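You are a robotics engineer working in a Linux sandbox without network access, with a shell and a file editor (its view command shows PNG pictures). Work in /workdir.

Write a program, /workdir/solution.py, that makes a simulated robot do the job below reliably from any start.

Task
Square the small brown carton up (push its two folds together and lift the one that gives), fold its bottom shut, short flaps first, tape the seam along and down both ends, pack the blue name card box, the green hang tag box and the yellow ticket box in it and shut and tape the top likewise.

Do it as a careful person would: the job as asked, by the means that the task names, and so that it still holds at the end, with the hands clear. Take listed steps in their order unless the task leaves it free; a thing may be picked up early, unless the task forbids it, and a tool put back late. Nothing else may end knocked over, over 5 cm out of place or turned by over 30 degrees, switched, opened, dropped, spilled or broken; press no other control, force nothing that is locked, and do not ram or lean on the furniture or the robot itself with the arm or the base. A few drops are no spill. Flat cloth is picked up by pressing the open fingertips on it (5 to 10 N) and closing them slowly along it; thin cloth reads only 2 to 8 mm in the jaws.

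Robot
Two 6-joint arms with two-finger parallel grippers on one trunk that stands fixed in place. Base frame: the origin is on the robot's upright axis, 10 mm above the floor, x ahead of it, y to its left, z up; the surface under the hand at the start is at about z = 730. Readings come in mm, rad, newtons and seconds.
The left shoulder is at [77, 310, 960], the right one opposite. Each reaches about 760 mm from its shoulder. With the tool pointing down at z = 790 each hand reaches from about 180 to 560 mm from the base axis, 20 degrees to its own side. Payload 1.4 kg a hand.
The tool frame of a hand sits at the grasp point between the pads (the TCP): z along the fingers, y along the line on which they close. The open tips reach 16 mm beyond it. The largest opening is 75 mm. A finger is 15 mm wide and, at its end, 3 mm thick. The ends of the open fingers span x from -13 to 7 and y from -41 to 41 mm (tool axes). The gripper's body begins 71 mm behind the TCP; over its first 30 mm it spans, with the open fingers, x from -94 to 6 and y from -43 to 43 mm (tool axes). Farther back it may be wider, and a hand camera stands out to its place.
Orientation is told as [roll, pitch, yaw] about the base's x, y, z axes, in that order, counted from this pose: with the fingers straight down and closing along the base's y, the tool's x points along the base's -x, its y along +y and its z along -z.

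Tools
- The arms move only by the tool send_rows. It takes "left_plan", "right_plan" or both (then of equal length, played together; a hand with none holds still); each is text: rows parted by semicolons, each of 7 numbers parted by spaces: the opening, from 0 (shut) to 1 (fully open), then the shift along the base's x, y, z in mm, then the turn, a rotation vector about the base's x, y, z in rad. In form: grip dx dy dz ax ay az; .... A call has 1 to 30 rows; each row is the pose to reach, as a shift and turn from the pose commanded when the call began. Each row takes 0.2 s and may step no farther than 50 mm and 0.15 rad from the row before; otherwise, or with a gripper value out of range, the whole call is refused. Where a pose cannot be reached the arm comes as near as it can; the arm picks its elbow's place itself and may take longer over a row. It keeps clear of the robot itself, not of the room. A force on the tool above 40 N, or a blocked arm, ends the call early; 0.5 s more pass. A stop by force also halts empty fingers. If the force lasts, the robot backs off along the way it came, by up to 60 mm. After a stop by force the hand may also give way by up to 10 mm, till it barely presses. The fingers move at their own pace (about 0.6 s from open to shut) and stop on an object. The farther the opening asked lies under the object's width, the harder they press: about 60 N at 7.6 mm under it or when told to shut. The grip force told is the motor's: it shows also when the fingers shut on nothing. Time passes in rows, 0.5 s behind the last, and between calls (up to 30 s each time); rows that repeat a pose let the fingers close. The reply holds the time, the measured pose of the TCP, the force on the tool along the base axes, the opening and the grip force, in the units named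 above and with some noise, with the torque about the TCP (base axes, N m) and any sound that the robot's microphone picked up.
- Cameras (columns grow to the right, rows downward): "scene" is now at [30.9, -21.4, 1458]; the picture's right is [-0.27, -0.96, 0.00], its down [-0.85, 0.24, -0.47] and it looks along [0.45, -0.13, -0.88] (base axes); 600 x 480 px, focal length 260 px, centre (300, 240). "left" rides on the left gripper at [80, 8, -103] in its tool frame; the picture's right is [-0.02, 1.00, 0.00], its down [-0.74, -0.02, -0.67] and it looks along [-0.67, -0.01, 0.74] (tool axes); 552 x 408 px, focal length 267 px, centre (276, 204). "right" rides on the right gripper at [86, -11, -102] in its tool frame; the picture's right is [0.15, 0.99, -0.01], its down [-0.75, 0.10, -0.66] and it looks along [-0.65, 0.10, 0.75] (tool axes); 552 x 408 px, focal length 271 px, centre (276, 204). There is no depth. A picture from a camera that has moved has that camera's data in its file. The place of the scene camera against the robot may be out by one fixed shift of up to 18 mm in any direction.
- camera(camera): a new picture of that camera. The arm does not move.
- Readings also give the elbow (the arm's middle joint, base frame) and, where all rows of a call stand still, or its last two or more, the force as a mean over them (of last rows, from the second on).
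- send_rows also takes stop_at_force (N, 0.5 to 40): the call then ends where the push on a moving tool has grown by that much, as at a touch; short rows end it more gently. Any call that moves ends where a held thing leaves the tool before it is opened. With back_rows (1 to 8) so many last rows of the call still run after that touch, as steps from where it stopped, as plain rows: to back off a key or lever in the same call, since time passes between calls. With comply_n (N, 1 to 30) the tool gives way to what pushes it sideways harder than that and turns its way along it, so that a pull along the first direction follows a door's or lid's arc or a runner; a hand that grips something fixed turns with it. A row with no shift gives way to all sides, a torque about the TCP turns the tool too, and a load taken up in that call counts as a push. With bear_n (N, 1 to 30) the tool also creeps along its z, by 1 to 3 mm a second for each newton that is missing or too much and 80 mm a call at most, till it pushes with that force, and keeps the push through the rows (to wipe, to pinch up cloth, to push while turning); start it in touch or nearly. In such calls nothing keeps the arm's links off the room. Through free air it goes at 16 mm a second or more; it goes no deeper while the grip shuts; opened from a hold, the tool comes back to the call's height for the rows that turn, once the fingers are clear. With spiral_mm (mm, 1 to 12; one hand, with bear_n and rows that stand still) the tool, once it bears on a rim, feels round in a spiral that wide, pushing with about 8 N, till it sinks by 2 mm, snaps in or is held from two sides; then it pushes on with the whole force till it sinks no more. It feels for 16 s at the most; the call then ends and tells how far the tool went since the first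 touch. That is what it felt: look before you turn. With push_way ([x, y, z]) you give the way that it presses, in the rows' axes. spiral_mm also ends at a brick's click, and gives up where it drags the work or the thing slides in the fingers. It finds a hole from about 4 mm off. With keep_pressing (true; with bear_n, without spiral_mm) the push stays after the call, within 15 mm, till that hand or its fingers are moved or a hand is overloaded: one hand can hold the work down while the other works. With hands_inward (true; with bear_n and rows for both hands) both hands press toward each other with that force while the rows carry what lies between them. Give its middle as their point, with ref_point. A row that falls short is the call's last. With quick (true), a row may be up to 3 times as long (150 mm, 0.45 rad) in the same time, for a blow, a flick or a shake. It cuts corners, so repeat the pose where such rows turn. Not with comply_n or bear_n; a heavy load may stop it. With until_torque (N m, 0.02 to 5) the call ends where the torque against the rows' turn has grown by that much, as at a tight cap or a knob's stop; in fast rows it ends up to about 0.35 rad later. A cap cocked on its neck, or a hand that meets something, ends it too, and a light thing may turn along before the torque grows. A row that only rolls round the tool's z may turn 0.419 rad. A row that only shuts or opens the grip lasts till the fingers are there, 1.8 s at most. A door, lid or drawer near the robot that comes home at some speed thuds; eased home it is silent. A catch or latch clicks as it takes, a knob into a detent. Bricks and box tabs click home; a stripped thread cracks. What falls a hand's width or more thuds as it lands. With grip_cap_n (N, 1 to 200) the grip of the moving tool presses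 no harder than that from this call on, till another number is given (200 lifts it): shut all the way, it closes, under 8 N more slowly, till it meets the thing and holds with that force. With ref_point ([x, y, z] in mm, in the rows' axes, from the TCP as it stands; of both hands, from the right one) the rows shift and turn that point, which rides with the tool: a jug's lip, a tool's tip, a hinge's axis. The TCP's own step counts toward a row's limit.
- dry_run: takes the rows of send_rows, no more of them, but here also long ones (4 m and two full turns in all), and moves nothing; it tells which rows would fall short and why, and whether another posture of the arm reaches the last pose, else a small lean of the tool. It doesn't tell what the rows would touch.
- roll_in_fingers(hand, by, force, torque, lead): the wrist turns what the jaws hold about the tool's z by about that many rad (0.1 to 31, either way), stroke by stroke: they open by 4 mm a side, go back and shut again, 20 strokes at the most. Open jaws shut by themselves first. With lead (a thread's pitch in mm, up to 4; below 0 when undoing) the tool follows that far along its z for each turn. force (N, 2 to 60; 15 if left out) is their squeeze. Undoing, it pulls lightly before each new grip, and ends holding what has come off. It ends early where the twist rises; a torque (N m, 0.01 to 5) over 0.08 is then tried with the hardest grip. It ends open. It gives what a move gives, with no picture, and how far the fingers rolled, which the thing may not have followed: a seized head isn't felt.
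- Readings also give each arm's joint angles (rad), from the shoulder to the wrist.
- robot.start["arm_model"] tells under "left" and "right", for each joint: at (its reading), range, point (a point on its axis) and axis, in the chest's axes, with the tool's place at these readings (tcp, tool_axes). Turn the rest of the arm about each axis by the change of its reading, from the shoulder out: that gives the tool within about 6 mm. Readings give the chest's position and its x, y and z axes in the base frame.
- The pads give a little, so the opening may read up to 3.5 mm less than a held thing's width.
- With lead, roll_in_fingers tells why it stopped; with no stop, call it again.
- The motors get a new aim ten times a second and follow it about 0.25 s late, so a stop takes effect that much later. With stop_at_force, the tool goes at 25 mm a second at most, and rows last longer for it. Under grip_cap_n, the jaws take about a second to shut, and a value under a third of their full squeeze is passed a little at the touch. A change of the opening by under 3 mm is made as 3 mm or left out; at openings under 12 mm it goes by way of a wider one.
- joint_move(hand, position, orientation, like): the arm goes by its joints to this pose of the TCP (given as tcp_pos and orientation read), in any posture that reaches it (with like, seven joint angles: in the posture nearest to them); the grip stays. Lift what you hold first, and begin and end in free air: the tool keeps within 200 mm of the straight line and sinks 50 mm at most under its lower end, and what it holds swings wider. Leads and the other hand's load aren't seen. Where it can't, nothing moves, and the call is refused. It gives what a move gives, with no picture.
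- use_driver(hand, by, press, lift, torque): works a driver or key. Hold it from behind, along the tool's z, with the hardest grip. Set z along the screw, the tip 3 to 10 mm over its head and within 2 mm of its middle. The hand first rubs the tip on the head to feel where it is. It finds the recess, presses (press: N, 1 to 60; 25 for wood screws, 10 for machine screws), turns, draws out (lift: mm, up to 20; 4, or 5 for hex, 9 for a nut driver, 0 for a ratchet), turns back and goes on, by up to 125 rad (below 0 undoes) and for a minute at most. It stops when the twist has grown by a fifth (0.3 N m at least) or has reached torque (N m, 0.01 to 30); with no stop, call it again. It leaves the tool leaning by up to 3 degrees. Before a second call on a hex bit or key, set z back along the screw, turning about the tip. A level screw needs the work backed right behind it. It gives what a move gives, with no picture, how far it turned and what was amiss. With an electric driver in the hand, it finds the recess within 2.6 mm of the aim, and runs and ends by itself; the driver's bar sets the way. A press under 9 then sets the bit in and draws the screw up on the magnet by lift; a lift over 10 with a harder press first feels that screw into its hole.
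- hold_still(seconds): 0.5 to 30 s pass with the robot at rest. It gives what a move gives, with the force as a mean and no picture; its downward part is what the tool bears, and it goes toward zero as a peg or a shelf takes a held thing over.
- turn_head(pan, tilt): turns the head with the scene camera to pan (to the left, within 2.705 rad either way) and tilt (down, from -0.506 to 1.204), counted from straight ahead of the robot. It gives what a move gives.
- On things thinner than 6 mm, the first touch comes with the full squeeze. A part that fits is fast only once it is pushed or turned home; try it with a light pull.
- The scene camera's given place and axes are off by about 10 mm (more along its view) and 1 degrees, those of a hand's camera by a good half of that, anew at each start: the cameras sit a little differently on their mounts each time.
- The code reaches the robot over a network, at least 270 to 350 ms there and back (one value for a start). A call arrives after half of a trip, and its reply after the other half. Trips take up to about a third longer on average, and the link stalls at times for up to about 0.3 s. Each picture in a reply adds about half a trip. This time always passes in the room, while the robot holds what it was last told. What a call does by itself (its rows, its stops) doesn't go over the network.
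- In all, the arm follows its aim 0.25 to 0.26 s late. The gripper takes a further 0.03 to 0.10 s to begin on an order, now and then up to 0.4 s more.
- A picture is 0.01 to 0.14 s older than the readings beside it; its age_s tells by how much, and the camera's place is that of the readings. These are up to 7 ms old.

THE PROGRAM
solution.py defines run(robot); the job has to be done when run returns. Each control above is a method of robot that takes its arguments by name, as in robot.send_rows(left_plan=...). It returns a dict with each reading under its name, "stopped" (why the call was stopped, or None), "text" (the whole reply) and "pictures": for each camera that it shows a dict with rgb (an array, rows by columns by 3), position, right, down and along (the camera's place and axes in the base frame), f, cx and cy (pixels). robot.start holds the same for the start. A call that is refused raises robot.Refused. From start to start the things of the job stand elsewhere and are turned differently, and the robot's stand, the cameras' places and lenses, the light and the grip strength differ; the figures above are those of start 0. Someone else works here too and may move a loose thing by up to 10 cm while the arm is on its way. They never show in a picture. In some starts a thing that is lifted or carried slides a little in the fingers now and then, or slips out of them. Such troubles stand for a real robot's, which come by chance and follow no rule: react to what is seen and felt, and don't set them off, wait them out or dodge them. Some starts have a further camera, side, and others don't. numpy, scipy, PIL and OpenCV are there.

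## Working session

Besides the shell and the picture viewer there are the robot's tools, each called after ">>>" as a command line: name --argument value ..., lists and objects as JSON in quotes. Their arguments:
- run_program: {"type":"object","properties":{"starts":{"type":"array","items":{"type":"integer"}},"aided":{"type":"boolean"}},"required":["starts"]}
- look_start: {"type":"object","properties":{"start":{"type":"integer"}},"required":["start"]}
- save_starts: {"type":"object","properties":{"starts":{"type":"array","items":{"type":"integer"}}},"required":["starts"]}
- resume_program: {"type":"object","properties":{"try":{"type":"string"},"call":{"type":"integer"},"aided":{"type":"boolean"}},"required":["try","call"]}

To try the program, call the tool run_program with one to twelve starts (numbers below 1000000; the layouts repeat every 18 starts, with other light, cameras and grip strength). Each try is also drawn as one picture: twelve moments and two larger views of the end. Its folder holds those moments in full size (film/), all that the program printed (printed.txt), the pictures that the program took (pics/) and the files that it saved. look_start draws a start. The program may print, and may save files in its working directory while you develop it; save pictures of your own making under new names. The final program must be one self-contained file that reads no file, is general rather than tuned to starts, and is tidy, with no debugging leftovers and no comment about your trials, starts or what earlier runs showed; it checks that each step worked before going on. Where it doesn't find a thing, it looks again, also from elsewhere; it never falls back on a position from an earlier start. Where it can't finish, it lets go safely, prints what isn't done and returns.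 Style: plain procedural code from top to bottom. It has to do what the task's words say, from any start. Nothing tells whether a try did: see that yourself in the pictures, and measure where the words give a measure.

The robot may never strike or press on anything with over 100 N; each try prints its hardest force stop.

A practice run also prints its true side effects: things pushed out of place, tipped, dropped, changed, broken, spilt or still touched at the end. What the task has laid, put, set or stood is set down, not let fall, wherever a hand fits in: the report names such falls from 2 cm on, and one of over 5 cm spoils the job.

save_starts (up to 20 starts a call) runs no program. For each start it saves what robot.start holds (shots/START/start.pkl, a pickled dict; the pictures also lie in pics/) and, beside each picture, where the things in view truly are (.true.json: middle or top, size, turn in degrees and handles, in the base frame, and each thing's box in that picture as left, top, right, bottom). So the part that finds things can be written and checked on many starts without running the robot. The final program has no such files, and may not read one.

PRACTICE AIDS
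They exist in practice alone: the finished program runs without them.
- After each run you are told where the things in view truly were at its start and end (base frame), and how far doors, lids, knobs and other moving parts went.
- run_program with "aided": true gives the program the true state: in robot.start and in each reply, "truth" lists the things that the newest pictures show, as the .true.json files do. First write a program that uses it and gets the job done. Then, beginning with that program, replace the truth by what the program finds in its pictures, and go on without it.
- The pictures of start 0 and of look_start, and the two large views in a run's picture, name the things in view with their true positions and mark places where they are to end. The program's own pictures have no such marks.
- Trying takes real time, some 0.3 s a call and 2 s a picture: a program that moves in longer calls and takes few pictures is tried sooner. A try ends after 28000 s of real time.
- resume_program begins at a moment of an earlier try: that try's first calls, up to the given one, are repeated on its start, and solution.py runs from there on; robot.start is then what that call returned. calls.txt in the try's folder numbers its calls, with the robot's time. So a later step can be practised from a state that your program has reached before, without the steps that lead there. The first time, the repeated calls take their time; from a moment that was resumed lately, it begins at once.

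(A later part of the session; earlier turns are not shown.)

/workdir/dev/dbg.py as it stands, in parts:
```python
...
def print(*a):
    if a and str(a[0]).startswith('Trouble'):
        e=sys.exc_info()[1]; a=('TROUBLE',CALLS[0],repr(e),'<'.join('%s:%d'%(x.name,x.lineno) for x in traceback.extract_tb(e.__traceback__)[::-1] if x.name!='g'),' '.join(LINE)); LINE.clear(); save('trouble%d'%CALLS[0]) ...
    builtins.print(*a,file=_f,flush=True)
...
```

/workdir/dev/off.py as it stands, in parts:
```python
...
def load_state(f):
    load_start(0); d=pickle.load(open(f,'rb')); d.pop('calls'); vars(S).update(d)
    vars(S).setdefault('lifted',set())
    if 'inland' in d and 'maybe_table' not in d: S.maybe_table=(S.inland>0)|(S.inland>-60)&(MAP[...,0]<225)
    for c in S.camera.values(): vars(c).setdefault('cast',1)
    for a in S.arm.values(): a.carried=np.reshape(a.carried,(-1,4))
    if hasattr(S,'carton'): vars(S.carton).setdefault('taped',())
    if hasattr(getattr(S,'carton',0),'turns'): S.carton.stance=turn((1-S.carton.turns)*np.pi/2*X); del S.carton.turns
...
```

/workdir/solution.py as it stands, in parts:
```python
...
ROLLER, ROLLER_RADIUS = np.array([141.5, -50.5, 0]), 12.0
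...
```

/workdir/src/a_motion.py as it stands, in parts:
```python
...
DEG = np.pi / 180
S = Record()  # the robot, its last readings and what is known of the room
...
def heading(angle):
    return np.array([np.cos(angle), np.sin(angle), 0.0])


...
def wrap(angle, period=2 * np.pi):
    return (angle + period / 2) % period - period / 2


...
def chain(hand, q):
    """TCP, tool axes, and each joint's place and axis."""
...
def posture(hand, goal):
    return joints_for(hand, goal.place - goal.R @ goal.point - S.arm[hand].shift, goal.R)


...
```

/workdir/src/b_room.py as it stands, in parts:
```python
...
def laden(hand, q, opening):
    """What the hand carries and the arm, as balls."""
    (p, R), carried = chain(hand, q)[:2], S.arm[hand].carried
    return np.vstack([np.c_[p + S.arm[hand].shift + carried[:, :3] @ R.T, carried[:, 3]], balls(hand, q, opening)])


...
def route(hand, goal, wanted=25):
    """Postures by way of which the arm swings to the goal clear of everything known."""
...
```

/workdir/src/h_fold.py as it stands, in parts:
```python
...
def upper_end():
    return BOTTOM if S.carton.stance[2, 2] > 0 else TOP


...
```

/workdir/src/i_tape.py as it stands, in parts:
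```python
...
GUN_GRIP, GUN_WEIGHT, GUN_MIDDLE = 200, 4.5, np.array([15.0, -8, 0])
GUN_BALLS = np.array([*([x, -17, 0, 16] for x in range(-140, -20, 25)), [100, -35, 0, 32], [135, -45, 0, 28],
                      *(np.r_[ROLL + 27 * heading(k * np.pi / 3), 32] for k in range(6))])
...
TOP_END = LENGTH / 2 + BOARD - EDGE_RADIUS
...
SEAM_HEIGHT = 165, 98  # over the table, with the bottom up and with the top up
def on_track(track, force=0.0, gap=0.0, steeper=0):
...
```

```bash
cd /workdir && for s in 95 104 97; do echo == $s; grep -A45 "STEP 14" runs/100_start$s/out.txt | cut -c1-240 | head -48; done
```

```text
== 95
STEP 14 taping the top call 574 t 1424.4 cpu 59
  meas 576 r tape NO 0.16 [722 -279] 144
  meas 578 r tape NO 0.16 [0 0] 0 off [-778 284] 33 t176
  meas 580 r tape NO 0.16 [0 0] 0 off [-778 284] 33 t176
  meas 582 s tape NO 0.16 [0 0] 0
SEARCH 582
  meas 585 s tape NO 0.16 [0 0] 0
  meas 588 s tape NO 0.16 [0 0] 0
  meas 590 r tape NO 0.16 [0 0] 0
  meas 592 r tape NO 0.16 [0 0] 0
  meas 594 r tape NO 0.16 [0 0] 0 off [-778 284] 33 t176
  meas 596 r tape NO 0.16 [0 0] 0
  meas 599 l tape NO 0.16 [0 0] 0
  meas 602 r tape NO 0.16 [0 0] 0
TROUBLE 602 Failed('the tape gun is not found') search:1240<look_round:1247<look_over:1254<take_gun:2043<shut_and_tape:2244<carry_out:2391 
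SEE 608 TOP_UP [435 38] yaw 175 sh 90 0.66  | C[435 110 784] y-5 t90
  meas 609 s tape NO 0.66 [0 0] 0
  meas 609 s blue NO 0.66 [0 0] 0
  meas 609 s green NO 0.66 [0 0] 0
  meas 609 s yellow NO 0.66 [0 0] 0 off [-430 -27] -85 t0
  meas 611 r tape NO 0.22 [725 -279] 144
  meas 613 r tape NO 0.22 [0 0] 0 off [-778 284] 33 t176
  meas 615 r tape NO 0.22 [0 0] 0 off [-778 284] 33 t176
  meas 617 s tape NO 0.22 [0 0] 0
SEARCH 617
  meas 620 s tape NO 0.22 [0 0] 0
  meas 623 s tape NO 0.22 [0 0] 0
  meas 625 r tape NO 0.22 [0 0] 0
  meas 627 r tape NO 0.22 [0 0] 0
  meas 629 r tape NO 0.22 [0 0] 0 off [-778 284] 33 t176
  meas 631 r tape NO 0.22 [0 0] 0 off [-778 284] 33 t176
  meas 634 l tape NO 0.22 [0 0] 0
  meas 637 r tape NO 0.22 [0 0] 0
TROUBLE 637 Failed('the tape gun is not found') search:1240<look_round:1247<look_over:1254<take_gun:2043<shut_and_tape:2244<carry_out:2391 
SEE 643 TOP_UP [435 38] yaw 175 sh 88 0.68  | C[435 110 784] y-5 t90
  meas 644 s tape NO 0.68 [0 0] 0
  meas 644 s blue NO 0.68 [0 0] 0
  meas 644 s green NO 0.68 [0 0] 0
  meas 644 s yellow NO 0.68 [0 0] 0 off [-430 -27] -85 t0
  meas 646 r tape NO 0.19 [725 -279] 144
  meas 648 r tape NO 0.19 [0 0] 0 off [-778 284] 33 t176
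  meas 650 r tape NO 0.19 [0 0] 0 off [-778 284] 33 t176
  meas 652 s tape NO 0.19 [0 0] 0
SEARCH 652
  meas 655 s tape NO 0.19 [0 0] 0
  meas 658 s tape NO 0.19 [0 0] 0
== 104
STEP 14 taping the top call 573 t 1486.1 cpu 58
  meas 575 r tape ok 0.47 [547 -540] -92 off [4 7] 0 t0
  meas 577 r tape ok 0.37 [546 -540] -92 off [3 7] -0 t0
GUN 586 (-52, 12, 1) 21.8
## 596 pushed True [-9 7 0][3 -2 -15] C[440 111 796] y-2 t90 bt=90 ft=90 lt=90 rt=92 sh=88
NOTE 598 travel<tape_far_end ['stopped in row 10 (right hand): the held thing left the tool; '] [-6 41 58 50 2 -92]
TROUBLE 602 Failed('the tape gun has slipped out of the hand') roll:2098<tape_far_end:2183<tape_seam:2216<shut_and_tape:2246<carry_out:2391 
RELAX 608 left travel<park
SEE 610 TOP_UP [446 38] yaw 179 sh 88 0.62  | C[445 108 796] y-1 t90
  meas 611 s tape NO 0.27 [788 -636] 168
  meas 611 s blue NO 0.27 [0 0] 0 off [-441 -76] 2 t0
  meas 611 s green NO 0.27 [0 0] 0 off [-438 -6] 2 t2
  meas 611 s yellow NO 0.27 [0 0] 0 off [-444 -17] -87 t0
  meas 612 s tape NO 0.24 [797 -645] 172
SEARCH 612
  meas 615 s tape NO 0.24 [0 0] 0
SWING_GUN 618
   easiest swing_gun<shift_gun right -118
TROUBLE 618 Failed('the right arm does not reach where it has to') travel:454<swing_gun:2025<shift_gun:2035<take_gun:2046<shut_and_tape:2244<carry_out:2391 
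SEE 624 TOP_UP [446 37] yaw 179 sh 89 0.66  | C[445 108 796] y-1 t90
  meas 625 s tape NO 0.30 [794 -645] 168
  meas 625 s blue NO 0.30 [0 0] 0 off [-441 -76] 2 t0
  meas 625 s green NO 0.30 [0 0] 0 off [-438 -6] 2 t2
  meas 625 s yellow NO 0.30 [0 0] 0 off [-444 -17] -87 t0
SWING_GUN 626
   easiest swing_gun<shift_gun right -120
TROUBLE 626 Failed('the right arm does not reach where it has to') travel:454<swing_gun:2025<shift_gun:2035<take_gun:2046<shut_and_tape:2244<carry_out:2391 
SEE 632 TOP_UP [446 38] yaw 179 sh 89 0.61  | C[445 108 796] y-1 t90
  meas 633 s blue NO 0.33 [0 0] 0 off [-441 -76] 2 t0
  meas 633 s green NO 0.33 [0 0] 0 off [-438 -6] 2 t2
  meas 633 s yellow NO 0.33 [0 0] 0 off [-444 -17] -87 t0
  meas 634 s tape NO 0.29 [797 -651] 168
SEARCH 634
  meas 637 s tape NO 0.29 [0 0] 0
SWING_GUN 640
   easiest swing_gun<shift_gun right -124
TROUBLE 640 Failed('the right arm does not reach where it has to') travel:454<swing_gun:2025<shift_gun:2035<take_gun:2046<shut_and_tape:2244<carry_out:2391 
FAILED 641 Failed('taping the top') steps:2485<main:2576<run:2495
## 644 crash  
== 97
STEP 14 taping the top call 767 t 1835.4 cpu 75
  meas 769 r tape ok 0.64 [488 -613] 26 off [-3 -5] 0 t0
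  meas 772 r tape ok 0.55 [482 -616] 25 off [-9 -8] -1 t0
GUN 782 (-52, 12, 1) 21.8
## 793 pushed True [-7 5 -1][2 -1 -13] C[436 118 797] y-3 t90 bt=90 ft=90 lt=90 rt=90 sh=87
NOTE 817 roll<up_far_end ['heard: snap, rip']
  land False 852 f-123,-50 -116,-52 -116,-50 -116,-48R -116,-45 -116,-42R -116,-38 -116,-29SR -115,-26R -115,-21 -115,-21 -115,-18 -114,-14 -114,-12 f-94,22 -89,21 -87,20 -87,20 -82,20 -80,20 | C[436 118 797] y-3 t90 bt=90 ft=90 lt=90 rt=90
NOTE 854 hop<tape_far_end ['heard: snap']
  land True 892 f-122,-35 -116,-37 -114,-35 -113,-31 -113,-30 -113,-27 -114,-17 -114,-12 -113,-13 -113,-9R -112,-5R -113,-3 -112,0 -112,0 f-84,23R -86,21 | C[436 118 797] y-3 t90 bt=90 ft=90 lt=90 rt=90 sh=87 [4 7 -10]
TROUBLE 933 Failed('the tape does not stick on the seam') tape_top:2198<tape_seam:2217<shut_and_tape:2246<carry_out:2391 -41,23 f-84,23 -84,21 -39,22 f-82,23 -85,21 -45,21 f-83,23 -87,21
SEE 945 TOP_UP [434 42] yaw 177 sh 87 0.64  | C[436 118 797] y-3 t90
  meas 946 s blue NO 0.69 [0 0] 0 off [-439 -86] 4 t0
  meas 946 s green NO 0.69 [0 0] 0 off [-438 -15] 4 t0
  meas 946 s yellow NO 0.69 [0 0] 0 off [-436 -35] -86 t0
  meas 948 r tape ok 0.55 [507 -615] 27 off [-4 -4] 0 t0
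  meas 950 r tape ok 0.52 [507 -614] 26 off [-4 -3] -1 t0
GUN 957 (-72, 44, -1) 21.8
  meas 964 r tape ok 0.56 [480 -609] 27 off [-3 -5] -0 t0
  meas 967 r tape ok 0.51 [474 -611] 26 off [-9 -7] -1 t0
GUN 976 (-52, 12, 1) 21.8
## 985 pushed True [-17 9 -1][5 -1 -11] C[436 118 797] y-3 t90 bt=90 ft=90 lt=90 rt=90 sh=87
NOTE 988 travel<tape_far_end ['heard: thud', 'stopped in row 8 (right hand): the held thing left the tool; '] [4 25 69 15 50 -2]
TROUBLE 991 Failed('the tape gun has slipped out of the hand') roll:2098<tape_far_end:2183<tape_seam:2216<shut_and_tape:2246<carry_out:2391 
RELAX 997 left travel<park
SEE 999 TOP_UP [434 41] yaw 177 sh 88 0.63  | C[436 118 797] y-3 t90
  meas 1000 s blue NO 0.55 [0 0] 0 off [-439 -86] 4 t0
  meas 1000 s green NO 0.55 [0 0] 0 off [-438 -15] 4 t0
  meas 1000 s yellow NO 0.55 [0 0] 0 off [-436 -35] -86 t0
  meas 1002 r tape ok 0.54 [678 -239] 98 off [-1 -5] -0 t0
SWING_GUN 1002
   easiest swing_gun<shift_gun right -3
LIMIT 1003 travel<swing_gun right [136 35 -3 53 63 36]
RELAX 1004 right travel<swing_gun
LIMIT 1005 travel<swing_gun right [141 35 -3 53 74 93]
RELAX 1006 right travel<swing_gun
LIMIT 1007 travel<swing_gun right [141 35 -3 53 74 93]
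RELAX 1008 right travel<swing_gun
LIMIT 1009 travel<swing_gun right [141 35 -3 53 74 93]
RELAX 1010 right travel<swing_gun
TROUBLE 1010 Failed('the right arm is held up on its way') travel:465<swing_gun:2025<shift_gun:2035<take_gun:2046<shut_and_tape:2244<carry_out:2391 
SEE 1016 TOP_UP [434 41] yaw 177 sh 86 0.64  | C[436 118 797] y-3 t90
  meas 1017 s blue NO 0.54 [0 0] 0 off [-439 -86] 4 t0
  meas 1017 s green NO 0.54 [0 0] 0 off [-438 -15] 4 t0
  meas 1017 s yellow NO 0.54 [0 0] 0 off [-436 -35] -86 t0
  meas 1019 r tape ok 0.59 [677 -240] 98 off [-2 -6] -0 t0
SWING_GUN 1019
```

```bash
cd /workdir && grep -h "held thing left" runs/09[5-9]_*/out.txt runs/100_*/out.txt /dev/null -H | cut -c1-200; grep -A40 "STEP 7" runs/100_start95/out.txt | cut -c1-200 | head -44; ls runs/100_start104/pics | grep -v json | tail -14 | tr '\n' ' '; ls runs/100_start104/film
```

```text
runs/095_start54/out.txt:NOTE 212 take_up<pick_gun ['stopped in row 6 (right hand): the held thing left the tool; '] [-44 54 62 57 14 104]
runs/095_start54/out.txt:NOTE 582 travel<pack_box ['stopped in row 8 (left hand): the held thing left the tool; '] [-8 16 95 51 -5 23]
runs/095_start60/out.txt:NOTE 49 take_up<take_box ['stopped in row 5 (left hand): the held thing left the tool; '] [-21 58 55 34 12 -19]
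runs/095_start66/out.txt:NOTE 110 take_up<take_box ['stopped in row 6 (left hand): the held thing left the tool; '] [-62 50 67 64 -0 -2]
runs/095_start66/out.txt:NOTE 352 travel<tape_far_end ['heard: thud', 'stopped in row 8 (right hand): the held thing left the tool; '] [-56 34 67 58 13 79]
runs/095_start70/out.txt:NOTE 439 take_up<take_box ['stopped in row 6 (left hand): the held thing left the tool; '] [-7 49 65 64 2 -2]
runs/095_start70/out.txt:NOTE 463 take_up<take_box ['stopped in row 5 (left hand): the held thing left the tool; '] [-7 48 68 60 2 -1]
runs/095_start70/out.txt:NOTE 701 set_down<put_gun ['stopped in row 8 (right hand): the held thing left the tool; '] [-33 64 51 35 42 -57]
runs/095_start71/out.txt:NOTE 440 take_up<take_box ['stopped in row 5 (left hand): the held thing left the tool; '] [-7 38 89 55 -1 -1]
runs/099_start76/out.txt:NOTE 395 take_up<take_box ['stopped in row 6 (left hand): the held thing left the tool; '] [12 41 77 56 0 2]
runs/099_start76/out.txt:NOTE 653 travel<set_down ['heard: thud', 'stopped in row 2 (right hand): the held thing left the tool; '] [-61 30 105 47 17 103]
runs/099_start77/out.txt:NOTE 68 take_up<take_box ['stopped in row 5 (left hand): the held thing left the tool; '] [-15 31 103 45 1 -15]
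runs/099_start77/out.txt:NOTE 280 travel<tape_far_end ['stopped in row 19 (right hand): the held thing left the tool; '] [7 27 84 29 22 -76]
runs/099_start88/out.txt:NOTE 212 take_up<pick_gun ['stopped in row 6 (right hand): the held thing left the tool; '] [-34 60 46 44 42 -57]
runs/099_start88/out.txt:NOTE 468 take_up<take_box ['stopped in row 5 (left hand): the held thing left the tool; '] [-7 48 68 61 2 -3]
runs/099_start88/out.txt:NOTE 711 settle<set_down ['stopped in row 1 (right hand): the held thing left the tool; '] [-33 62 46 46 42 -57]
runs/100_start104/out.txt:NOTE 598 travel<tape_far_end ['stopped in row 10 (right hand): the held thing left the tool; '] [-6 41 58 50 2 -92]
runs/100_start95/out.txt:NOTE 352 travel<set_down ['heard: thud', 'stopped in row 25 (right hand): the held thing left the tool; '] [10 8 100 34 -4 -85]
runs/100_start96/out.txt:NOTE 298 set_down<put_gun ['stopped in row 3 (right hand): the held thing left the tool; '] [-58 62 48 78 9 49]
runs/100_start97/out.txt:NOTE 323 take_up<pick_gun ['stopped in row 7 (right hand): the held thing left the tool; '] [-48 60 43 71 16 103]
runs/100_start97/out.txt:NOTE 578 take_up<take_box ['stopped in row 5 (left hand): the held thing left the tool; '] [6 50 66 43 3 -4]
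runs/100_start97/out.txt:NOTE 653 travel<pack_box ['stopped in row 6 (left hand): the held thing left the tool; '] [-15 40 53 71 -1 -11]
runs/100_start97/out.txt:NOTE 988 travel<tape_far_end ['heard: thud', 'stopped in row 8 (right hand): the held thing left the tool; '] [4 25 69 15 50 -2]
runs/100_start99/out.txt:NOTE 440 travel<pack_box ['heard: thud', 'stopped in row 6 (left hand): the held thing left the tool; '] [-14 47 46 71 -5 13]
STEP 7 taping the bottom call 242 t 643.8 cpu 38
  meas 244 r tape ok 0.49 [467 -507] -39 off [0 3] -0 t0
  meas 246 r tape ok 0.66 [466 -510] -39 off [-1 0] -0 t0
GUN 250 (-72, 10, -1) 21.8
  meas 256 r tape NO 0.66 [0 0] 0 off [-468 489] 88 t0
  meas 258 r tape ok 0.55 [469 -488] -89 off [1 1] -1 t0
  meas 260 r tape ok 0.60 [470 -484] -88 off [2 5] -0 t0
GUN 265 (-52, 12, 1) 21.8
## 275 pushed True [-8 5 -2][4 -1 -15] C[417 -57 853] y-2 t90 bb=90 fb=90 lb=90 sh=88
  land True 308 f-125,-53 -120,-54 -120,-53 -120,-48 -120,-43R -120,-42 -120,-38 -120,-34R -120,-29 -120,-26 -120,-23 -120,-21 -120,-16R f-94,15R -92,13 | C[417 -57 853] y-2 t90 bb=90 fb=90 lb=90 sh=8
  top 314 -42,15RRR | C[417 -57 853] y-2 t90 bb=90 fb=90 lb=90 sh=88 [-6 0 -5]
  top 322 73,13RRRRRR | C[417 -56 853] y-2 t90 bb=90 fb=90 lb=90 sh=88 [-5 -0 -5]
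  land True 337 83,13R 89,13 92,13 96,13 99,13R f127,-23 120,-18R | C[421 -58 853] y-2 t90 bb=90 fb=90 lb=90 sh=88 [-9 1 -8]
NOTE 347 cut_tape<tape_near_end ['heard: snap']
  cut 348 120,-25 119,-33 120,-35 120,-39R | C[421 -58 853] y-2 t90 bb=90 fb=90 lb=90 sh=88 [-6 -2 -9]
NOTE 352 travel<set_down ['heard: thud', 'stopped in row 25 (right hand): the held thing left the tool; '] [10 8 100 34 -4 -85]
SEE 357 BOTTOM_UP [433 13] yaw -2 sh 90 0.71  | C[421 -58 853] y-2 t90
TAPED 1.00
[-0.53 -0.64 -0.55] 0.5060229622999037
[ 0.87 -0.01 -0.5 ] 0.8651230269531637
STEP 8 turning the carton over call 365 t 908.1 cpu 48
TIP_ON_END 365
SEE 379 ON_END [436 6] yaw -7 sh 90 0.62  | C[425 -59 850] y85 t88
CARRY_CARTON 379
SEE 392 TOP_UP [365 12] yaw 88 sh 86 0.64  | C[431 12 784] y-91 t90
CARRY_CARTON 392
SEE 404 TOP_UP [419 21] yaw 90 sh 85 0.63  | C[486 22 784] y-89 t90
INSPECT [417 21] [91 88 90 88 90 88 2 0 1 1] | C[486 22 784] y-89 t90 sh=88 
STEP 9 packing the blue name card box call 411 t 1043.8 cpu 51
  meas 413 l blue ok 0.83 [503 289] 0 off [0 5] 1 t0
  meas 415 l blue ok 0.82 [504 289] -1 off [1 5] 0 t0
TAKE 422 blue True 59.5
INSPECT [424 20] [92 88 90 88 90 88 2 0 1 2] | C[491 22 784] y-88 t90 sh=88 b[34 -3 16] y-2 t0
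INSIDE blue name card box True
STEP 10 packing the green hang tag box call 441 t 1112.7 cpu 52
  meas 443 l green ok 0.80 [369 369] 14 off [1 2] -0 t0
  meas 445 l green ok 0.78 [370 372] 13 off [2 5] -1 t0
TAKE 452 green True 58.5
INSPECT [422 21] [92 88 90 88 90 88 2 1 -1 3] | C[489 23 784] y-88 t90 sh=88 b[40 -1 16] y0 t0 g[-33 -8 16] y2 t0
INSIDE green hang tag box True
STEP 11 packing the yellow ticket box call 471 t 1180.8 cpu 53
658_scene.png 663_scene.png 664_scene.png 665_scene.png 666_scene.png 671_scene.png 672_scene.png 673_scene.png 675_scene.png 678_scene.png 680_scene.png 681_scene.png 682_left.png 683_right.png 00_0s.png
01_240s.png
02_497s.png
03_845s.png
04_1197s.png
05_1377s.png
06_1519s.png
07_1576s.png
08_1600s.png
09_1616s.png
10_1626s.png
11_1639s.png
```

```bash
cd /workdir && cat src/b_room.py
```

```text
# ---------------------------------------------------------------- keeping clear

# Balls (x, y, z, radius) that cover one finger, less half the opening in y, and the gripper's body.
FINGER = np.array([[0, 1, 12, 4], [-4, 3, -5, 10], [-14, 6, -30, 18], [-12, 12, -56, 20], [-45, 8, -52, 20],
                   [-78, 6, -60, 16]], float)
GRIPPER = np.array([[-16, 22, -84, 23], [-16, -22, -84, 23], [-72, 22, -84, 23], [-72, -22, -84, 23],
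                    [-44, 0, -115, 32], [-44, 0, -150, 32], [-44, 0, -185, 33]], float)


def balls(hand, q, opening):
    """The arm as balls, from the two fingertips back to the shoulder."""
    p, R, at, axes = chain(hand, q)
    one = FINGER + [0, opening / 2, 0, 0]
    lens = S.camera[hand].place
    stalk = [np.r_[lens + part * ([-15, 0, -130] - lens), r] for part, r in ((0, 18), (0.3, 10), (0.55, 10), (0.8, 10))]
    tool = np.vstack([np.stack([one, one * [1, -1, 1, 1]], 1).reshape(-1, 4), GRIPPER, stalk])
    forearm = at[2] + 60 * turn(-(np.pi / 2 - FOREARM_BEND) * axes[1]) @ unit(at[3] - at[2])
    arm = [np.r_[at[4] + 55 * axes[4], 38], np.r_[(at[3] + at[4]) / 2 + 30 * axes[4], 35], np.r_[at[2], 55],
           np.r_[forearm, 52], np.r_[at[3], 44]]
    arm += [np.r_[place, 38] for place in np.linspace(forearm, at[3], 7)[1:-1]]
    arm += [np.r_[place, 42] for place in np.linspace(at[1], at[2], 6)]
    arm += [np.r_[at[0], 58], np.r_[at[0] - 60 * Z, 55]]
    return np.vstack([np.c_[p + tool[:, :3] @ R.T, tool[:, 3]], arm]) + np.r_[S.arm[hand].shift, 0]


def block(middle, R, size):
    return Record(middle=np.asarray(middle, float), R=R, half=np.asarray(size, float) / 2)


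def distances(points, solid):
    d = np.abs((points - solid.middle) @ solid.R) - solid.half
    return np.linalg.norm(np.maximum(d, 0), axis=-1) + np.minimum(d.max(-1), 0)


def gap_to(shape, solids):
    return min([(distances(shape[:, :3], solid) - shape[:, 3]).min() for solid in solids], default=1000)


def gap_between(a, b):
    return (np.linalg.norm(a[:, None, :3] - b[:, :3], axis=2) - a[:, None, 3] - b[:, 3]).min()


def other(hand):
    return HANDS[hand == "left"]


def shape_at(hand, goal):
    return balls(hand, posture(hand, goal), goal.opening)


def laden(hand, q, opening):
    """What the hand carries and the arm, as balls."""
    (p, R), carried = chain(hand, q)[:2], S.arm[hand].carried
    return np.vstack([np.c_[p + S.arm[hand].shift + carried[:, :3] @ R.T, carried[:, 3]], balls(hand, q, opening)])


def laden_at(hand, goal=None):
    goal = goal or S.arm[hand].goal
    return laden(hand, posture(hand, goal), goal.opening)


def clearance(hand, q, opening, solids, other_arm):
    shape = laden(hand, q, opening)
    return min((shape[:, 2] - shape[:, 3]).min() - S.table, gap_to(shape[:-8], solids), gap_between(shape, other_arm),
               gap_between(shape[:-16], shape[-8:]))


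def obstacles(*but):
    trunk = [block([0, 0, 856], np.eye(3), [372, 1030, 44]), block([0, 0, 1180], np.eye(3), [60, 60, 660])]
    return trunk + [solid for name, solids in S.things.items() if name not in but for solid in solids]


def goal_at(hand, q, opening):
    p, R = chain(hand, q)[:2]
    return aim(p + S.arm[hand].shift + R @ TIP, R, opening)


def strained(hand, goal):
    """The pose that is commanded for a goal's push."""
    q = posture(hand, goal)
    return goal_at(hand, q + torques(chain(hand, q), goal.push, goal.place) / STIFFNESS, goal.opening)


def route(hand, goal, wanted=25):
    """Postures by way of which the arm swings to the goal clear of everything known."""
    a, b = posture(hand, S.arm[hand].goal), posture(hand, goal)
    solids, other_arm = obstacles(), laden_at(other(hand))
    at_ends = [clearance(hand, q, goal.opening, solids, other_arm) for q in (a, b)]

    def lack(stops, worst):
        found = 0
        for q0, q1 in zip(stops, stops[1:]):
            for q in np.linspace(q0, q1, 2 + int(np.abs((q1 - q0) * [12, 12, 10, 7, 6, 5]).max()))[1:]:
                need = min(wanted, *(gap - 3 + 40 * np.abs(q - end).max() for gap, end in zip(at_ends, (a, b))))
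                found = max(found, need - clearance(hand, q, goal.opening, solids, other_arm))
                if found >= worst:
                    return found
        return found

    best, least = [], lack([a, b], 1000)
    chance = np.random.default_rng(0)
    for attempt in range(150):
        if least <= 0:
            break
        raised = np.array([0, -0.25, -0.1, 0, 0, 0]) * chance.uniform(0.3, 1.8)
        vias = [np.clip(a + part * (b - a) + raised + chance.normal(0, 0.05 + attempt / 300, 6), LOW + 0.15, HIGH - 0.15)
                for part in ([0.5] if attempt % 2 == 0 else [0.15, 0.85])]
        found = lack([a, *vias, b], least)
        if found < least:
            best, least = vias, found
    if least > wanted:
        raise Failed(f"the {hand} arm finds no free way")
    return [goal_at(hand, q, goal.opening) for q in best] + [goal]


def shy_away(hand):
    """Moves the arm a little, to where it has more room."""
    goal, solids, other_arm = S.arm[hand].goal, obstacles(), laden_at(other(hand))
    q = posture(hand, goal)
    freer = best_by_trial(lambda trial: clearance(hand, trial, goal.opening, solids, other_arm + [0, 0, 0, 25]),
                          np.maximum(q - 0.12, LOW + 0.05), np.minimum(q + 0.12, HIGH - 0.05), 40)
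    move(15, by_joints=True, **{hand: goal_at(hand, freer, goal.opening)})


def travel(step=36, **goals):
    """Swings the hands to their goals, one after the other."""
    for hand, goal in goals.items():
        if reach_margin(hand, [goal]) < -4 * DEG:
            raise Failed(f"the {hand} arm does not reach where it has to")
        for attempt in range(4):
            if not carries(hand):
                unload(hand)
            if not move(step, by_joints=True, **{hand: route(hand, goal, 25 + 8 * attempt)}):
                shy_away(hand)
            elif S.arm[hand].unsure and attempt < 3 or miss(hand) > 25:
                relax(hand)
            else:
                break
        else:
            raise Failed(f"the {hand} arm is held up on its way")


def parked(hand):
    return goal_at(hand, np.array([0.75 * SIDE[hand], -0.2, 1.75, 1.2, 0, 0]), S.arm[hand].goal.opening)


def park(*hands):
    travel(**{hand: parked(hand) for hand in hands if np.linalg.norm(where(hand) - parked(hand).place) > 25})


# ---------------------------------------------------------------- carrying

HELD_WIDTH = {"left": (45, 68), "right": (15, 28)}  # a box, the tape gun's handle


def carries(hand):
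    low, high = HELD_WIDTH[hand]
    return len(S.arm[hand].carried) > 0 and low < S.now[hand + "_width"] < high


def unload(hand):
    S.arm[hand].load, S.arm[hand].carried = (0.0, NONE), np.zeros((0, 4))


def take_up(hand, grip, weight, middle, places, radii):
    """Grips and lifts a thing, whose shape is given as balls. Tells whether the hand has it."""
    arm = S.arm[hand]
    arm.taken_at = arm.goal
    move(options=dict(grip_cap_n=grip), **{hand: [changed(arm.goal, opening=0)] * 7})
    p, R = true_pose(hand)
    arm.load, arm.carried = (weight, (middle - p) @ R), np.c_[(places - p) @ R, radii]
    if carries(hand):
        move(12, **{hand: changed(arm.goal, 70 * Z)})
    if not carries(hand):
        unload(hand)
        move(12, **{hand: [changed(arm.goal, opening=arm.taken_at.opening)] * 3 + [changed(arm.taken_at, 70 * Z)]})
    return carries(hand)


def set_down(hand, put):
    """Lays down what the hand carries, unless it slips out on the way."""
    travel(22, **{hand: changed(put, 65 * Z, opening=0)})
    settle(hand, within=3)
    if carries(hand):
        move(8, **{hand: changed(put, -Z, opening=0)})
    unload(hand)
    here = S.arm[hand].goal
    move(12, **{hand: [here] + [changed(here, opening=put.opening)] * 3 + [changed(put, 70 * Z)]})


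def free_hands():
    """Each hand stops pressing, lays what it carries back where that was taken, and goes out of the way."""
    for hand in HANDS[::-1]:
        goal = S.arm[hand].goal
        here = changed(goal, place=where(hand, goal.point), push=NONE, opening=0 if carries(hand) else max(goal.opening, 25))
        away = -20 * unit(goal.push) if goal.push.any() else NONE
        move(10, **{hand: [here, here, changed(here, away), changed(here, away + 45 * Z)]})
        if carries(hand):
            set_down(hand, S.arm[hand].taken_at)
        park(hand)


# ---------------------------------------------------------------- cameras

def picture_axes(picture):
    u, _, v = np.linalg.svd(np.column_stack([picture["right"], picture["down"], picture["along"]]))
    return u @ v


def learn_cameras():
    """Where each hand camera is said to sit on its tool. Calibration finds each camera's error and colour cast."""
    S.camera = {"scene": Record(error=np.zeros(6), cast=1)}
    for hand in HANDS:
        picture, (p, R) = S.now["pictures"][hand], read_pose(hand)
        S.camera[hand] = Record(place=R.T @ (picture["position"] - p), axes=R.T @ picture_axes(picture),
                                error=np.zeros(6), cast=1)


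def look(name):
    picture = S.robot.camera(camera=name)["pictures"][name]
    view = Record(name=name, rgb=np.float32(picture["rgb"] / S.camera[name].cast), f=picture["f"],
                  centre=np.array([picture["cx"], picture["cy"]]) - 0.5,
                  told=(np.array(picture["position"], float), picture_axes(picture)),
                  joints=read_joints(name) if name in HANDS else None,
                  arms=[balls(h, read_joints(h) + S.arm[h].offset, S.now[h + "_width"]) for h in HANDS])
    return located(view)


def located(view):
    """Gives the view its camera's place and axes by the present calibration."""
    camera = S.camera[view.name]
    if view.name in HANDS:
        p, R = true_pose(view.name, view.joints)
        place, axes = p + R @ camera.place, R @ camera.axes
    else:
        place, axes = view.told
    view.place, view.axes = place + axes @ camera.error[:3], axes @ turn(camera.error[3:])
    return view


def project(view, points):
    d = (points - view.place) @ view.axes
    return view.centre + view.f * d[..., :2] / np.maximum(d[..., 2:], 1)


def sample(image, pixels):
    """Values of an image at a 2-D array of pixel positions."""
    return cv2.remap(image, np.ascontiguousarray(pixels, np.float32), None, cv2.INTER_LINEAR,
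                     borderMode=cv2.BORDER_REPLICATE)


def viewpoints(hand, target, count, ranges=(270, 340), least_slope=42 * DEG, screens=()):
    """Goals, as unlike each other as may be, from which the hand's camera looks down on the target, past the screens."""
    sight = unit([-0.38, 0, 0.92])
    azimuth = bearing(target - [60, 300 * SIDE[hand], 0])
    solids, other_arm = obstacles(), laden_at(other(hand))
    found = []
    for *wrist, distance in product(range(10, 120, 15), range(-60, 61, 20), range(-100, 101, 25), ranges):
        R = chain(hand, np.r_[azimuth, 0, np.pi / 2, np.array(wrist) * DEG])[1]
        if (R @ sight)[2] < -np.sin(least_slope):
            q = posture(hand, aim(target - distance * R @ sight, R, point=S.camera[hand].place))
            ray = np.c_[target - np.outer(np.linspace(60, distance, 12), R @ sight), np.linspace(25, 12, 12)]
            if joint_margin(q) > 0.12 and gap_to(ray, screens) > 0 and clearance(hand, q, OPEN, solids, other_arm) > 45:
                found.append(q)
    if not found:
        return []
    found = np.array(found)
    chosen = [found[np.argmin(np.linalg.norm(found - found.mean(0), axis=1))]]
    while len(chosen) < min(count, len(found)):
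        apart = np.linalg.norm((found[:, None] - chosen) * [1, 1, 1, 1, 1.3, 0.6], axis=2).min(1)
        chosen.append(found[apart.argmax()])
    return [goal_at(hand, q, OPEN) for q in sorted(chosen, key=lambda q: q[5] + 0.5 * q[4])]


def room_along(hand, goals, solids):
    shapes = [shape_at(hand, goal) for goal in goals]
    return min(min(gap_to(shape[:-8], solids), (shape[6:, 2] - shape[6:, 3]).min() - S.table) for shape in shapes)


def ease(hand, goals, solids):
    """How freely the arm passes through these goals: the less of its joints' margin (degrees) and its room (mm)."""
    margin = reach_margin(hand, goals) / DEG
    return min(margin, room_along(hand, goals, solids)) if margin > 0 else margin


def easiest(hand, plans, *touched):
    """The first plan, a list of goals, that the arm follows with ease; failing that, the least cramped one."""
    solids = obstacles(*touched)
    return max(plans, key=lambda goals: min(15, ease(hand, goals, solids)))


def best_by_trial(score, low, high, tries=150):
    """Values within the bounds that score well."""
    chance, found = np.random.default_rng(0), []
    for values in sorted(chance.uniform(low, high, (tries, len(low))), key=score)[-3:]:
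        best = score(values)
        for size in np.linspace(0.12, 0.01, tries):
            trial = np.clip(values + chance.normal(0, size * np.subtract(high, low)), low, high)
            best, values = max((best, values), (score(trial), trial), key=lambda pair: pair[0])
        found.append(values)
    return max(found, key=score)
```

```bash
cd /workdir && python3 - <<'P'
import cv2,numpy as np,glob
f=['runs/100_start104/film/07_1576s.png',sorted(glob.glob('runs/100_start95/film/*'))[-1],sorted(glob.glob('runs/100_start97/film/*'))[-1],'runs/100_start107/see_145_c.png']
ims=[cv2.imread(x) for x in f]; print([i.shape for i in ims])
ims=[cv2.resize(i,(640,480),interpolation=cv2.INTER_AREA) for i in ims]
cv2.imwrite('dev/m1.png',np.vstack([np.hstack(ims[:2]),np.hstack(ims[2:])]))
P
```

```text
[(400, 640, 3), (400, 640, 3), (400, 640, 3), (340, 440, 3)]
```

View /workdir/dev/m1.png

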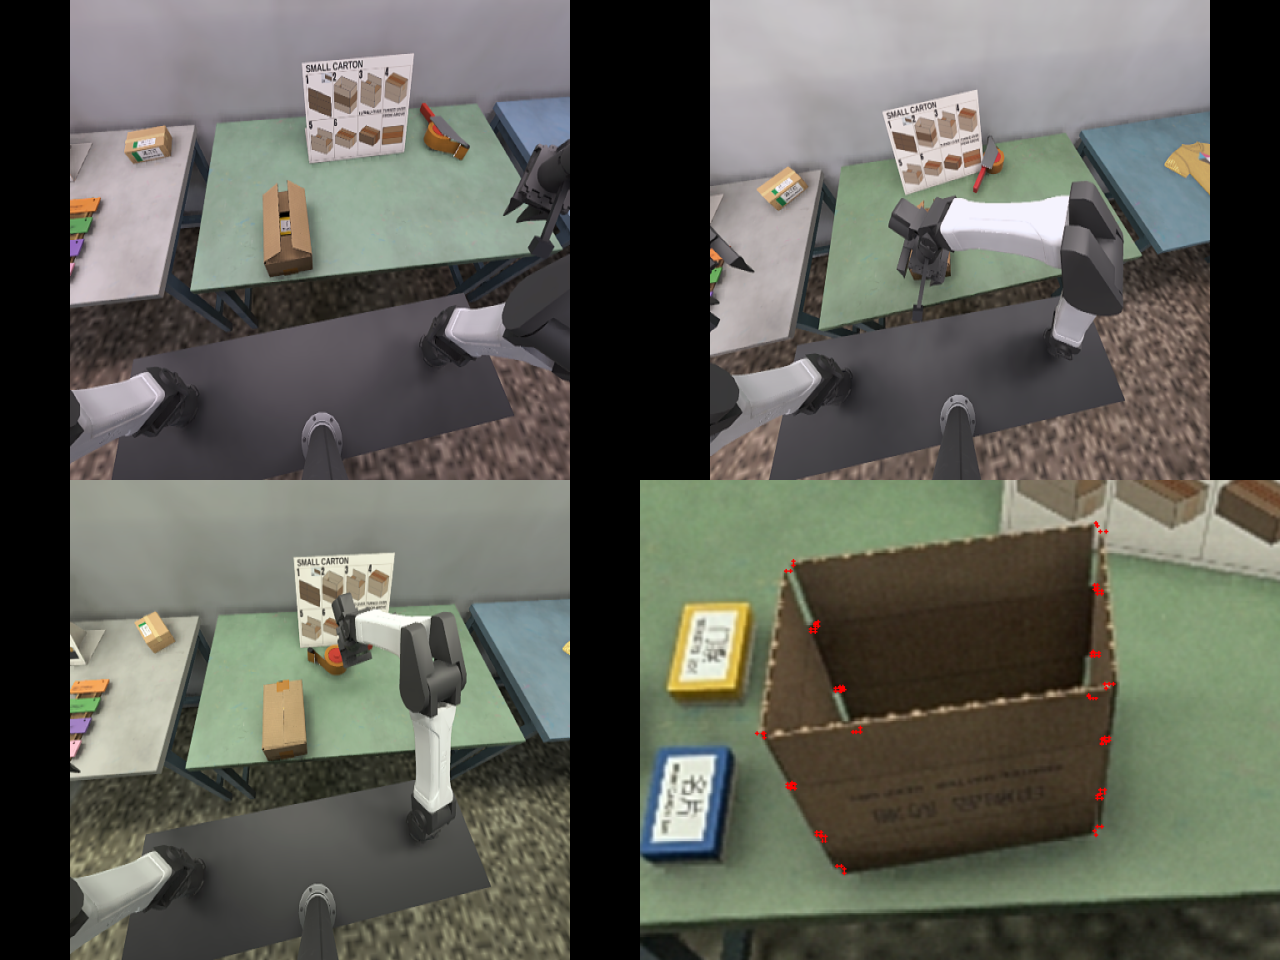

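```bash
cd /workdir && sed -n 330,500p src/c_sight.py | grep -n -i -A70 "the tape gun" | head -90; cat > dev/s35.py <<'P'
exec(open('/workdir/dev/off.py').read())
for d,st,q in (('100_start104','held14',[-6,41,58,50,2,-92]),('100_start95','held7',[10,8,100,34,-4,-85]),('100_start97','held14',[4,25,69,15,50,-2]),('099_start77','held7',[7,27,84,29,22,-76]),('099_start76','held14',[-61,30,105,47,17,103]),('095_start66','held7',[-56,34,67,58,13,79])):
    load_state(f'/workdir/runs/{d}/state_{st}.pkl')
    def tell(q):
        p,R=chain('right',q)[:2]; G=R@S.held.axes; pl=p+R@S.held.roller-G@ROLLER; sh=laden('right',q,20)[:len(GUN_BALLS)]
        return 'gun %s low %.0f nose %s z %s'%((pl+G@GUN_MIDDLE-[0,0,S.table]).round(),(sh[:,2]-sh[:,3]).min()-S.table,G[:,0].round(1),G[:,2].round(1))
    print(d,'from',S.gun[:2].round(),round(S.gun[2]/DEG),'SLIP',tell(np.array(q)*DEG+S.arm['right'].offset))
    if d in('100_start104','100_start95','100_start97'):
        way=-heading(wrap(S.carton.yaw,np.pi)); S.seam=Record(top=S.carton.place+(S.table+SEAM_HEIGHT[upper_end()]-1)*Z,way=way)
        gs=[S.arm['right'].goal]+route('right',on_track(-TOP_END-5,gap=35,steeper=-6))
        qs=[posture('right',g) for g in gs]
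        for a,b in zip(qs,qs[1:]):
            for t in (0,.25,.5,.75): print('    ',((a+t*(b-a))/DEG).round(),tell(a+t*(b-a)))
        print('    ',(qs[-1]/DEG).round(),tell(qs[-1]))
P
python3 dev/s35.py
```

```text
126:# ---------------------------------------------------------------- the tape gun
127-# Gun axes: x from the handle to the roller, z along the roller. It lies on its side, z up.
128-
129-GUN_HEIGHT = 29.0
130-HANDLE = block([-89.5, -17, 0], np.eye(3), [124, 22, 28])
131-ROLL, ROLL_RADIUS, TAPE_WIDTH = np.array([38.0, 9, 0]), 53.0, 48.0
132-ROLLER, ROLLER_RADIUS = np.array([141.5, -50.5, 0]), 12.0
133-
134-
135-def redness(view):
136-    if not hasattr(view, "redness"):
137-        rgb = cv2.GaussianBlur(view.rgb, (0, 0), 0.7) / S.grey + 4
138-        view.redness = np.clip(np.log(rgb[..., 0] / rgb[..., 1]), -0.1, 0.5)
139-    return view.redness
140-
141-
142-def gun_parts(place, R):
143-    """The handle, and the roll as a polygon."""
144-    across = 2 * ROLL_RADIUS * np.array([np.cos(np.pi / 16), np.sin(np.pi / 16)]) * 1.01
145-    roll = [block(place + R @ ROLL, R @ turn(k * np.pi / 8 * Z), [*across, TAPE_WIDTH]) for k in range(8)]
146-    return [block(place + R @ HANDLE.middle, R @ HANDLE.R, 2 * HANDLE.half), *roll]
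147-
148-
149-def gun_lying(values):
150-    return np.r_[values[:2], S.table + GUN_HEIGHT], turn(values[2] * Z)
151-
152-
153-def spot_gun(view):
154-    """Roughly where the view has the gun on the table: x, y and turn."""
155-    top = top_view(view, S.table + 42)
156-    red = top.seen & (top.red > 0.58)
157-    orange = top.seen & ~red & (top.red > 0.2) & (top.blue < -0.4)
158-
159-    def ring(inner, outer):
160-        return lambda x, y: np.abs(2 * np.hypot(x - ROLL[0], y - ROLL[1]) - inner - outer) <= outer - inner
161-
162-    score, middle, yaw = best_place([(red, patch(-150, -30, -27, -7), 160), (red, ring(0, 33), 160),
163-                                     (orange, ring(40, 53), 160)], np.arange(-180, 180, 4) * DEG,
164-                                    ndimage.binary_dilation(S.inland > 0, iterations=30))
165-    return np.r_[middle[:2], yaw] if score > 0.5 else None
166-
167-
168-def refit_gun(views, values, radii):
169-    return fit(views, lambda v: gun_parts(*gun_lying(v)), values, [15, 15, 0.15], radii, redness)
100_start104 from [ 546. -540.] -92 SLIP gun [ 638. -458.  225.] low 152 nose [ 0.  -1.  -0.2] z [-0.6 -0.2  0.8]
     [ -14.   57.   56.   65.  -12. -102.] gun [ 542. -555.   98.] low 68 nose [-0. -1. -0.] z [-0. -0.  1.]
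     [ -9.  49.  58.  56.  -3. -93.] gun [ 593. -499.  147.] low 94 nose [-0.1 -1.  -0.1] z [-0.3 -0.1  0.9]
     [ -5.  41.  59.  48.   6. -85.] gun [ 634. -430.  206.] low 124 nose [ 0.  -1.  -0.3] z [-0.5 -0.3  0.8]
     [  0.  34.  61.  40.  15. -77.] gun [ 661. -353.  277.] low 170 nose [ 0.2 -0.9 -0.5] z [-0.7 -0.5  0.6]
     [  5.  26.  62.  31.  24. -68.] gun [ 665. -270.  358.] low 234 nose [ 0.4 -0.7 -0.6] z [-0.7 -0.6  0.3]
     [  9.  27.  67.  24.  33. -62.] gun [ 662. -185.  334.] low 198 nose [ 0.4 -0.5 -0.7] z [-0.6 -0.8  0.2]
     [ 14.  27.  72.  16.  41. -55.] gun [ 641. -104.  312.] low 168 nose [ 0.5 -0.4 -0.8] z [-0.4 -0.9  0.2]
     [ 19.  28.  77.   9.  50. -49.] gun [605. -28. 292.] low 143 nose [ 0.5 -0.2 -0.9] z [-0.2 -1.   0.1]
     [ 24.  28.  82.   1.  58. -42.] gun [554.  36. 274.] low 123 nose [ 0.4 -0.  -0.9] z [-0. -1. -0.]
100_start95 from [ 470. -484.] -88 SLIP gun [ 541. -335.  283.] low 216 nose [ 0.2 -1.  -0.2] z [-0.7 -0.2  0.7]
     [  -9.   37.   94.   47.  -12. -100.] gun [ 474. -500.   91.] low 67 nose [ 0. -1.  0.] z [-0.  0.  1.]
     [ -1.  34.  89.  38.   6. -86.] gun [ 548. -396.  112.] low 42 nose [ 0.  -0.9 -0.3] z [-0.3 -0.3  0.9]
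     [  6.  30.  85.  30.  24. -72.] gun [ 600. -262.  160.] low 47 nose [ 0.2 -0.8 -0.6] z [-0.5 -0.6  0.6]
     [ 14.  27.  80.  22.  42. -58.] gun [ 605. -117.  239.] low 100 nose [ 0.3 -0.4 -0.8] z [-0.4 -0.9  0.3]
     [ 21.  24.  75.  13.  59. -43.] gun [547.  10. 334.] low 189 nose [ 0.4 -0.  -0.9] z [-0. -1. -0.]
100_start97 from [ 474. -611.] 26 SLIP gun [ 591. -140.  332.] low 198 nose [-0.2  0.1 -1. ] z [-0.6 -0.8  0. ]
     [-51.  57.  54.  66.  12. 104.] gun [ 494. -617.   95.] low 66 nose [0.9 0.4 0. ] z [-0.  0.  1.]
     [-42.  49.  56.  57.  18.  86.] gun [ 550. -533.  170.] low 128 nose [0.6 0.8 0.1] z [-0.3  0.1  0.9]
     [-32.  41.  58.  49.  23.  69.] gun [ 577. -442.  235.] low 181 nose [ 0.2  1.  -0. ] z [-0.6  0.1  0.8]
     [-23.  33.  60.  40.  29.  52.] gun [ 583. -357.  293.] low 222 nose [-0.2  0.9 -0.3] z [-0.8 -0.   0.6]
     [-14.  25.  63.  31.  35.  35.] gun [ 577. -279.  349.] low 268 nose [-0.4  0.7 -0.6] z [-0.9 -0.3  0.3]
     [-5. 25. 68. 24. 41. 16.] gun [ 578. -210.  315.] low 211 nose [-0.4  0.4 -0.8] z [-0.8 -0.5  0.2]
     [ 5. 25. 74. 16. 46. -3.] gun [ 578. -138.  290.] low 159 nose [-0.3  0.1 -1. ] z [-0.6 -0.8  0.1]
     [ 14.  25.  80.   8.  51. -22.] gun [571. -57. 275.] low 128 nose [ 0.1 -0.1 -1. ] z [-0.4 -0.9  0. ]
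     [ 24.  25.  85.  -0.  57. -41.] gun [546.  31. 271.] low 122 nose [ 0.4 -0.  -0.9] z [-0.1 -1.   0. ]
099_start77 from [ 485. -481.] -86 SLIP gun [ 630. -260.  216.] low 101 nose [ 0.3 -0.8 -0.6] z [-0.6 -0.6  0.6]
099_start76 from [ 328. -559.] 19 SLIP gun [ 379. -570.  102.] low 76 nose [0.9 0.3 0.1] z [-0.1  0.   1. ]
095_start66 from [ 427. -671.] -107 SLIP gun [ 446. -621.  238.] low 196 nose [ 0.7  0.7 -0.1] z [-0.3  0.4  0.9]
```

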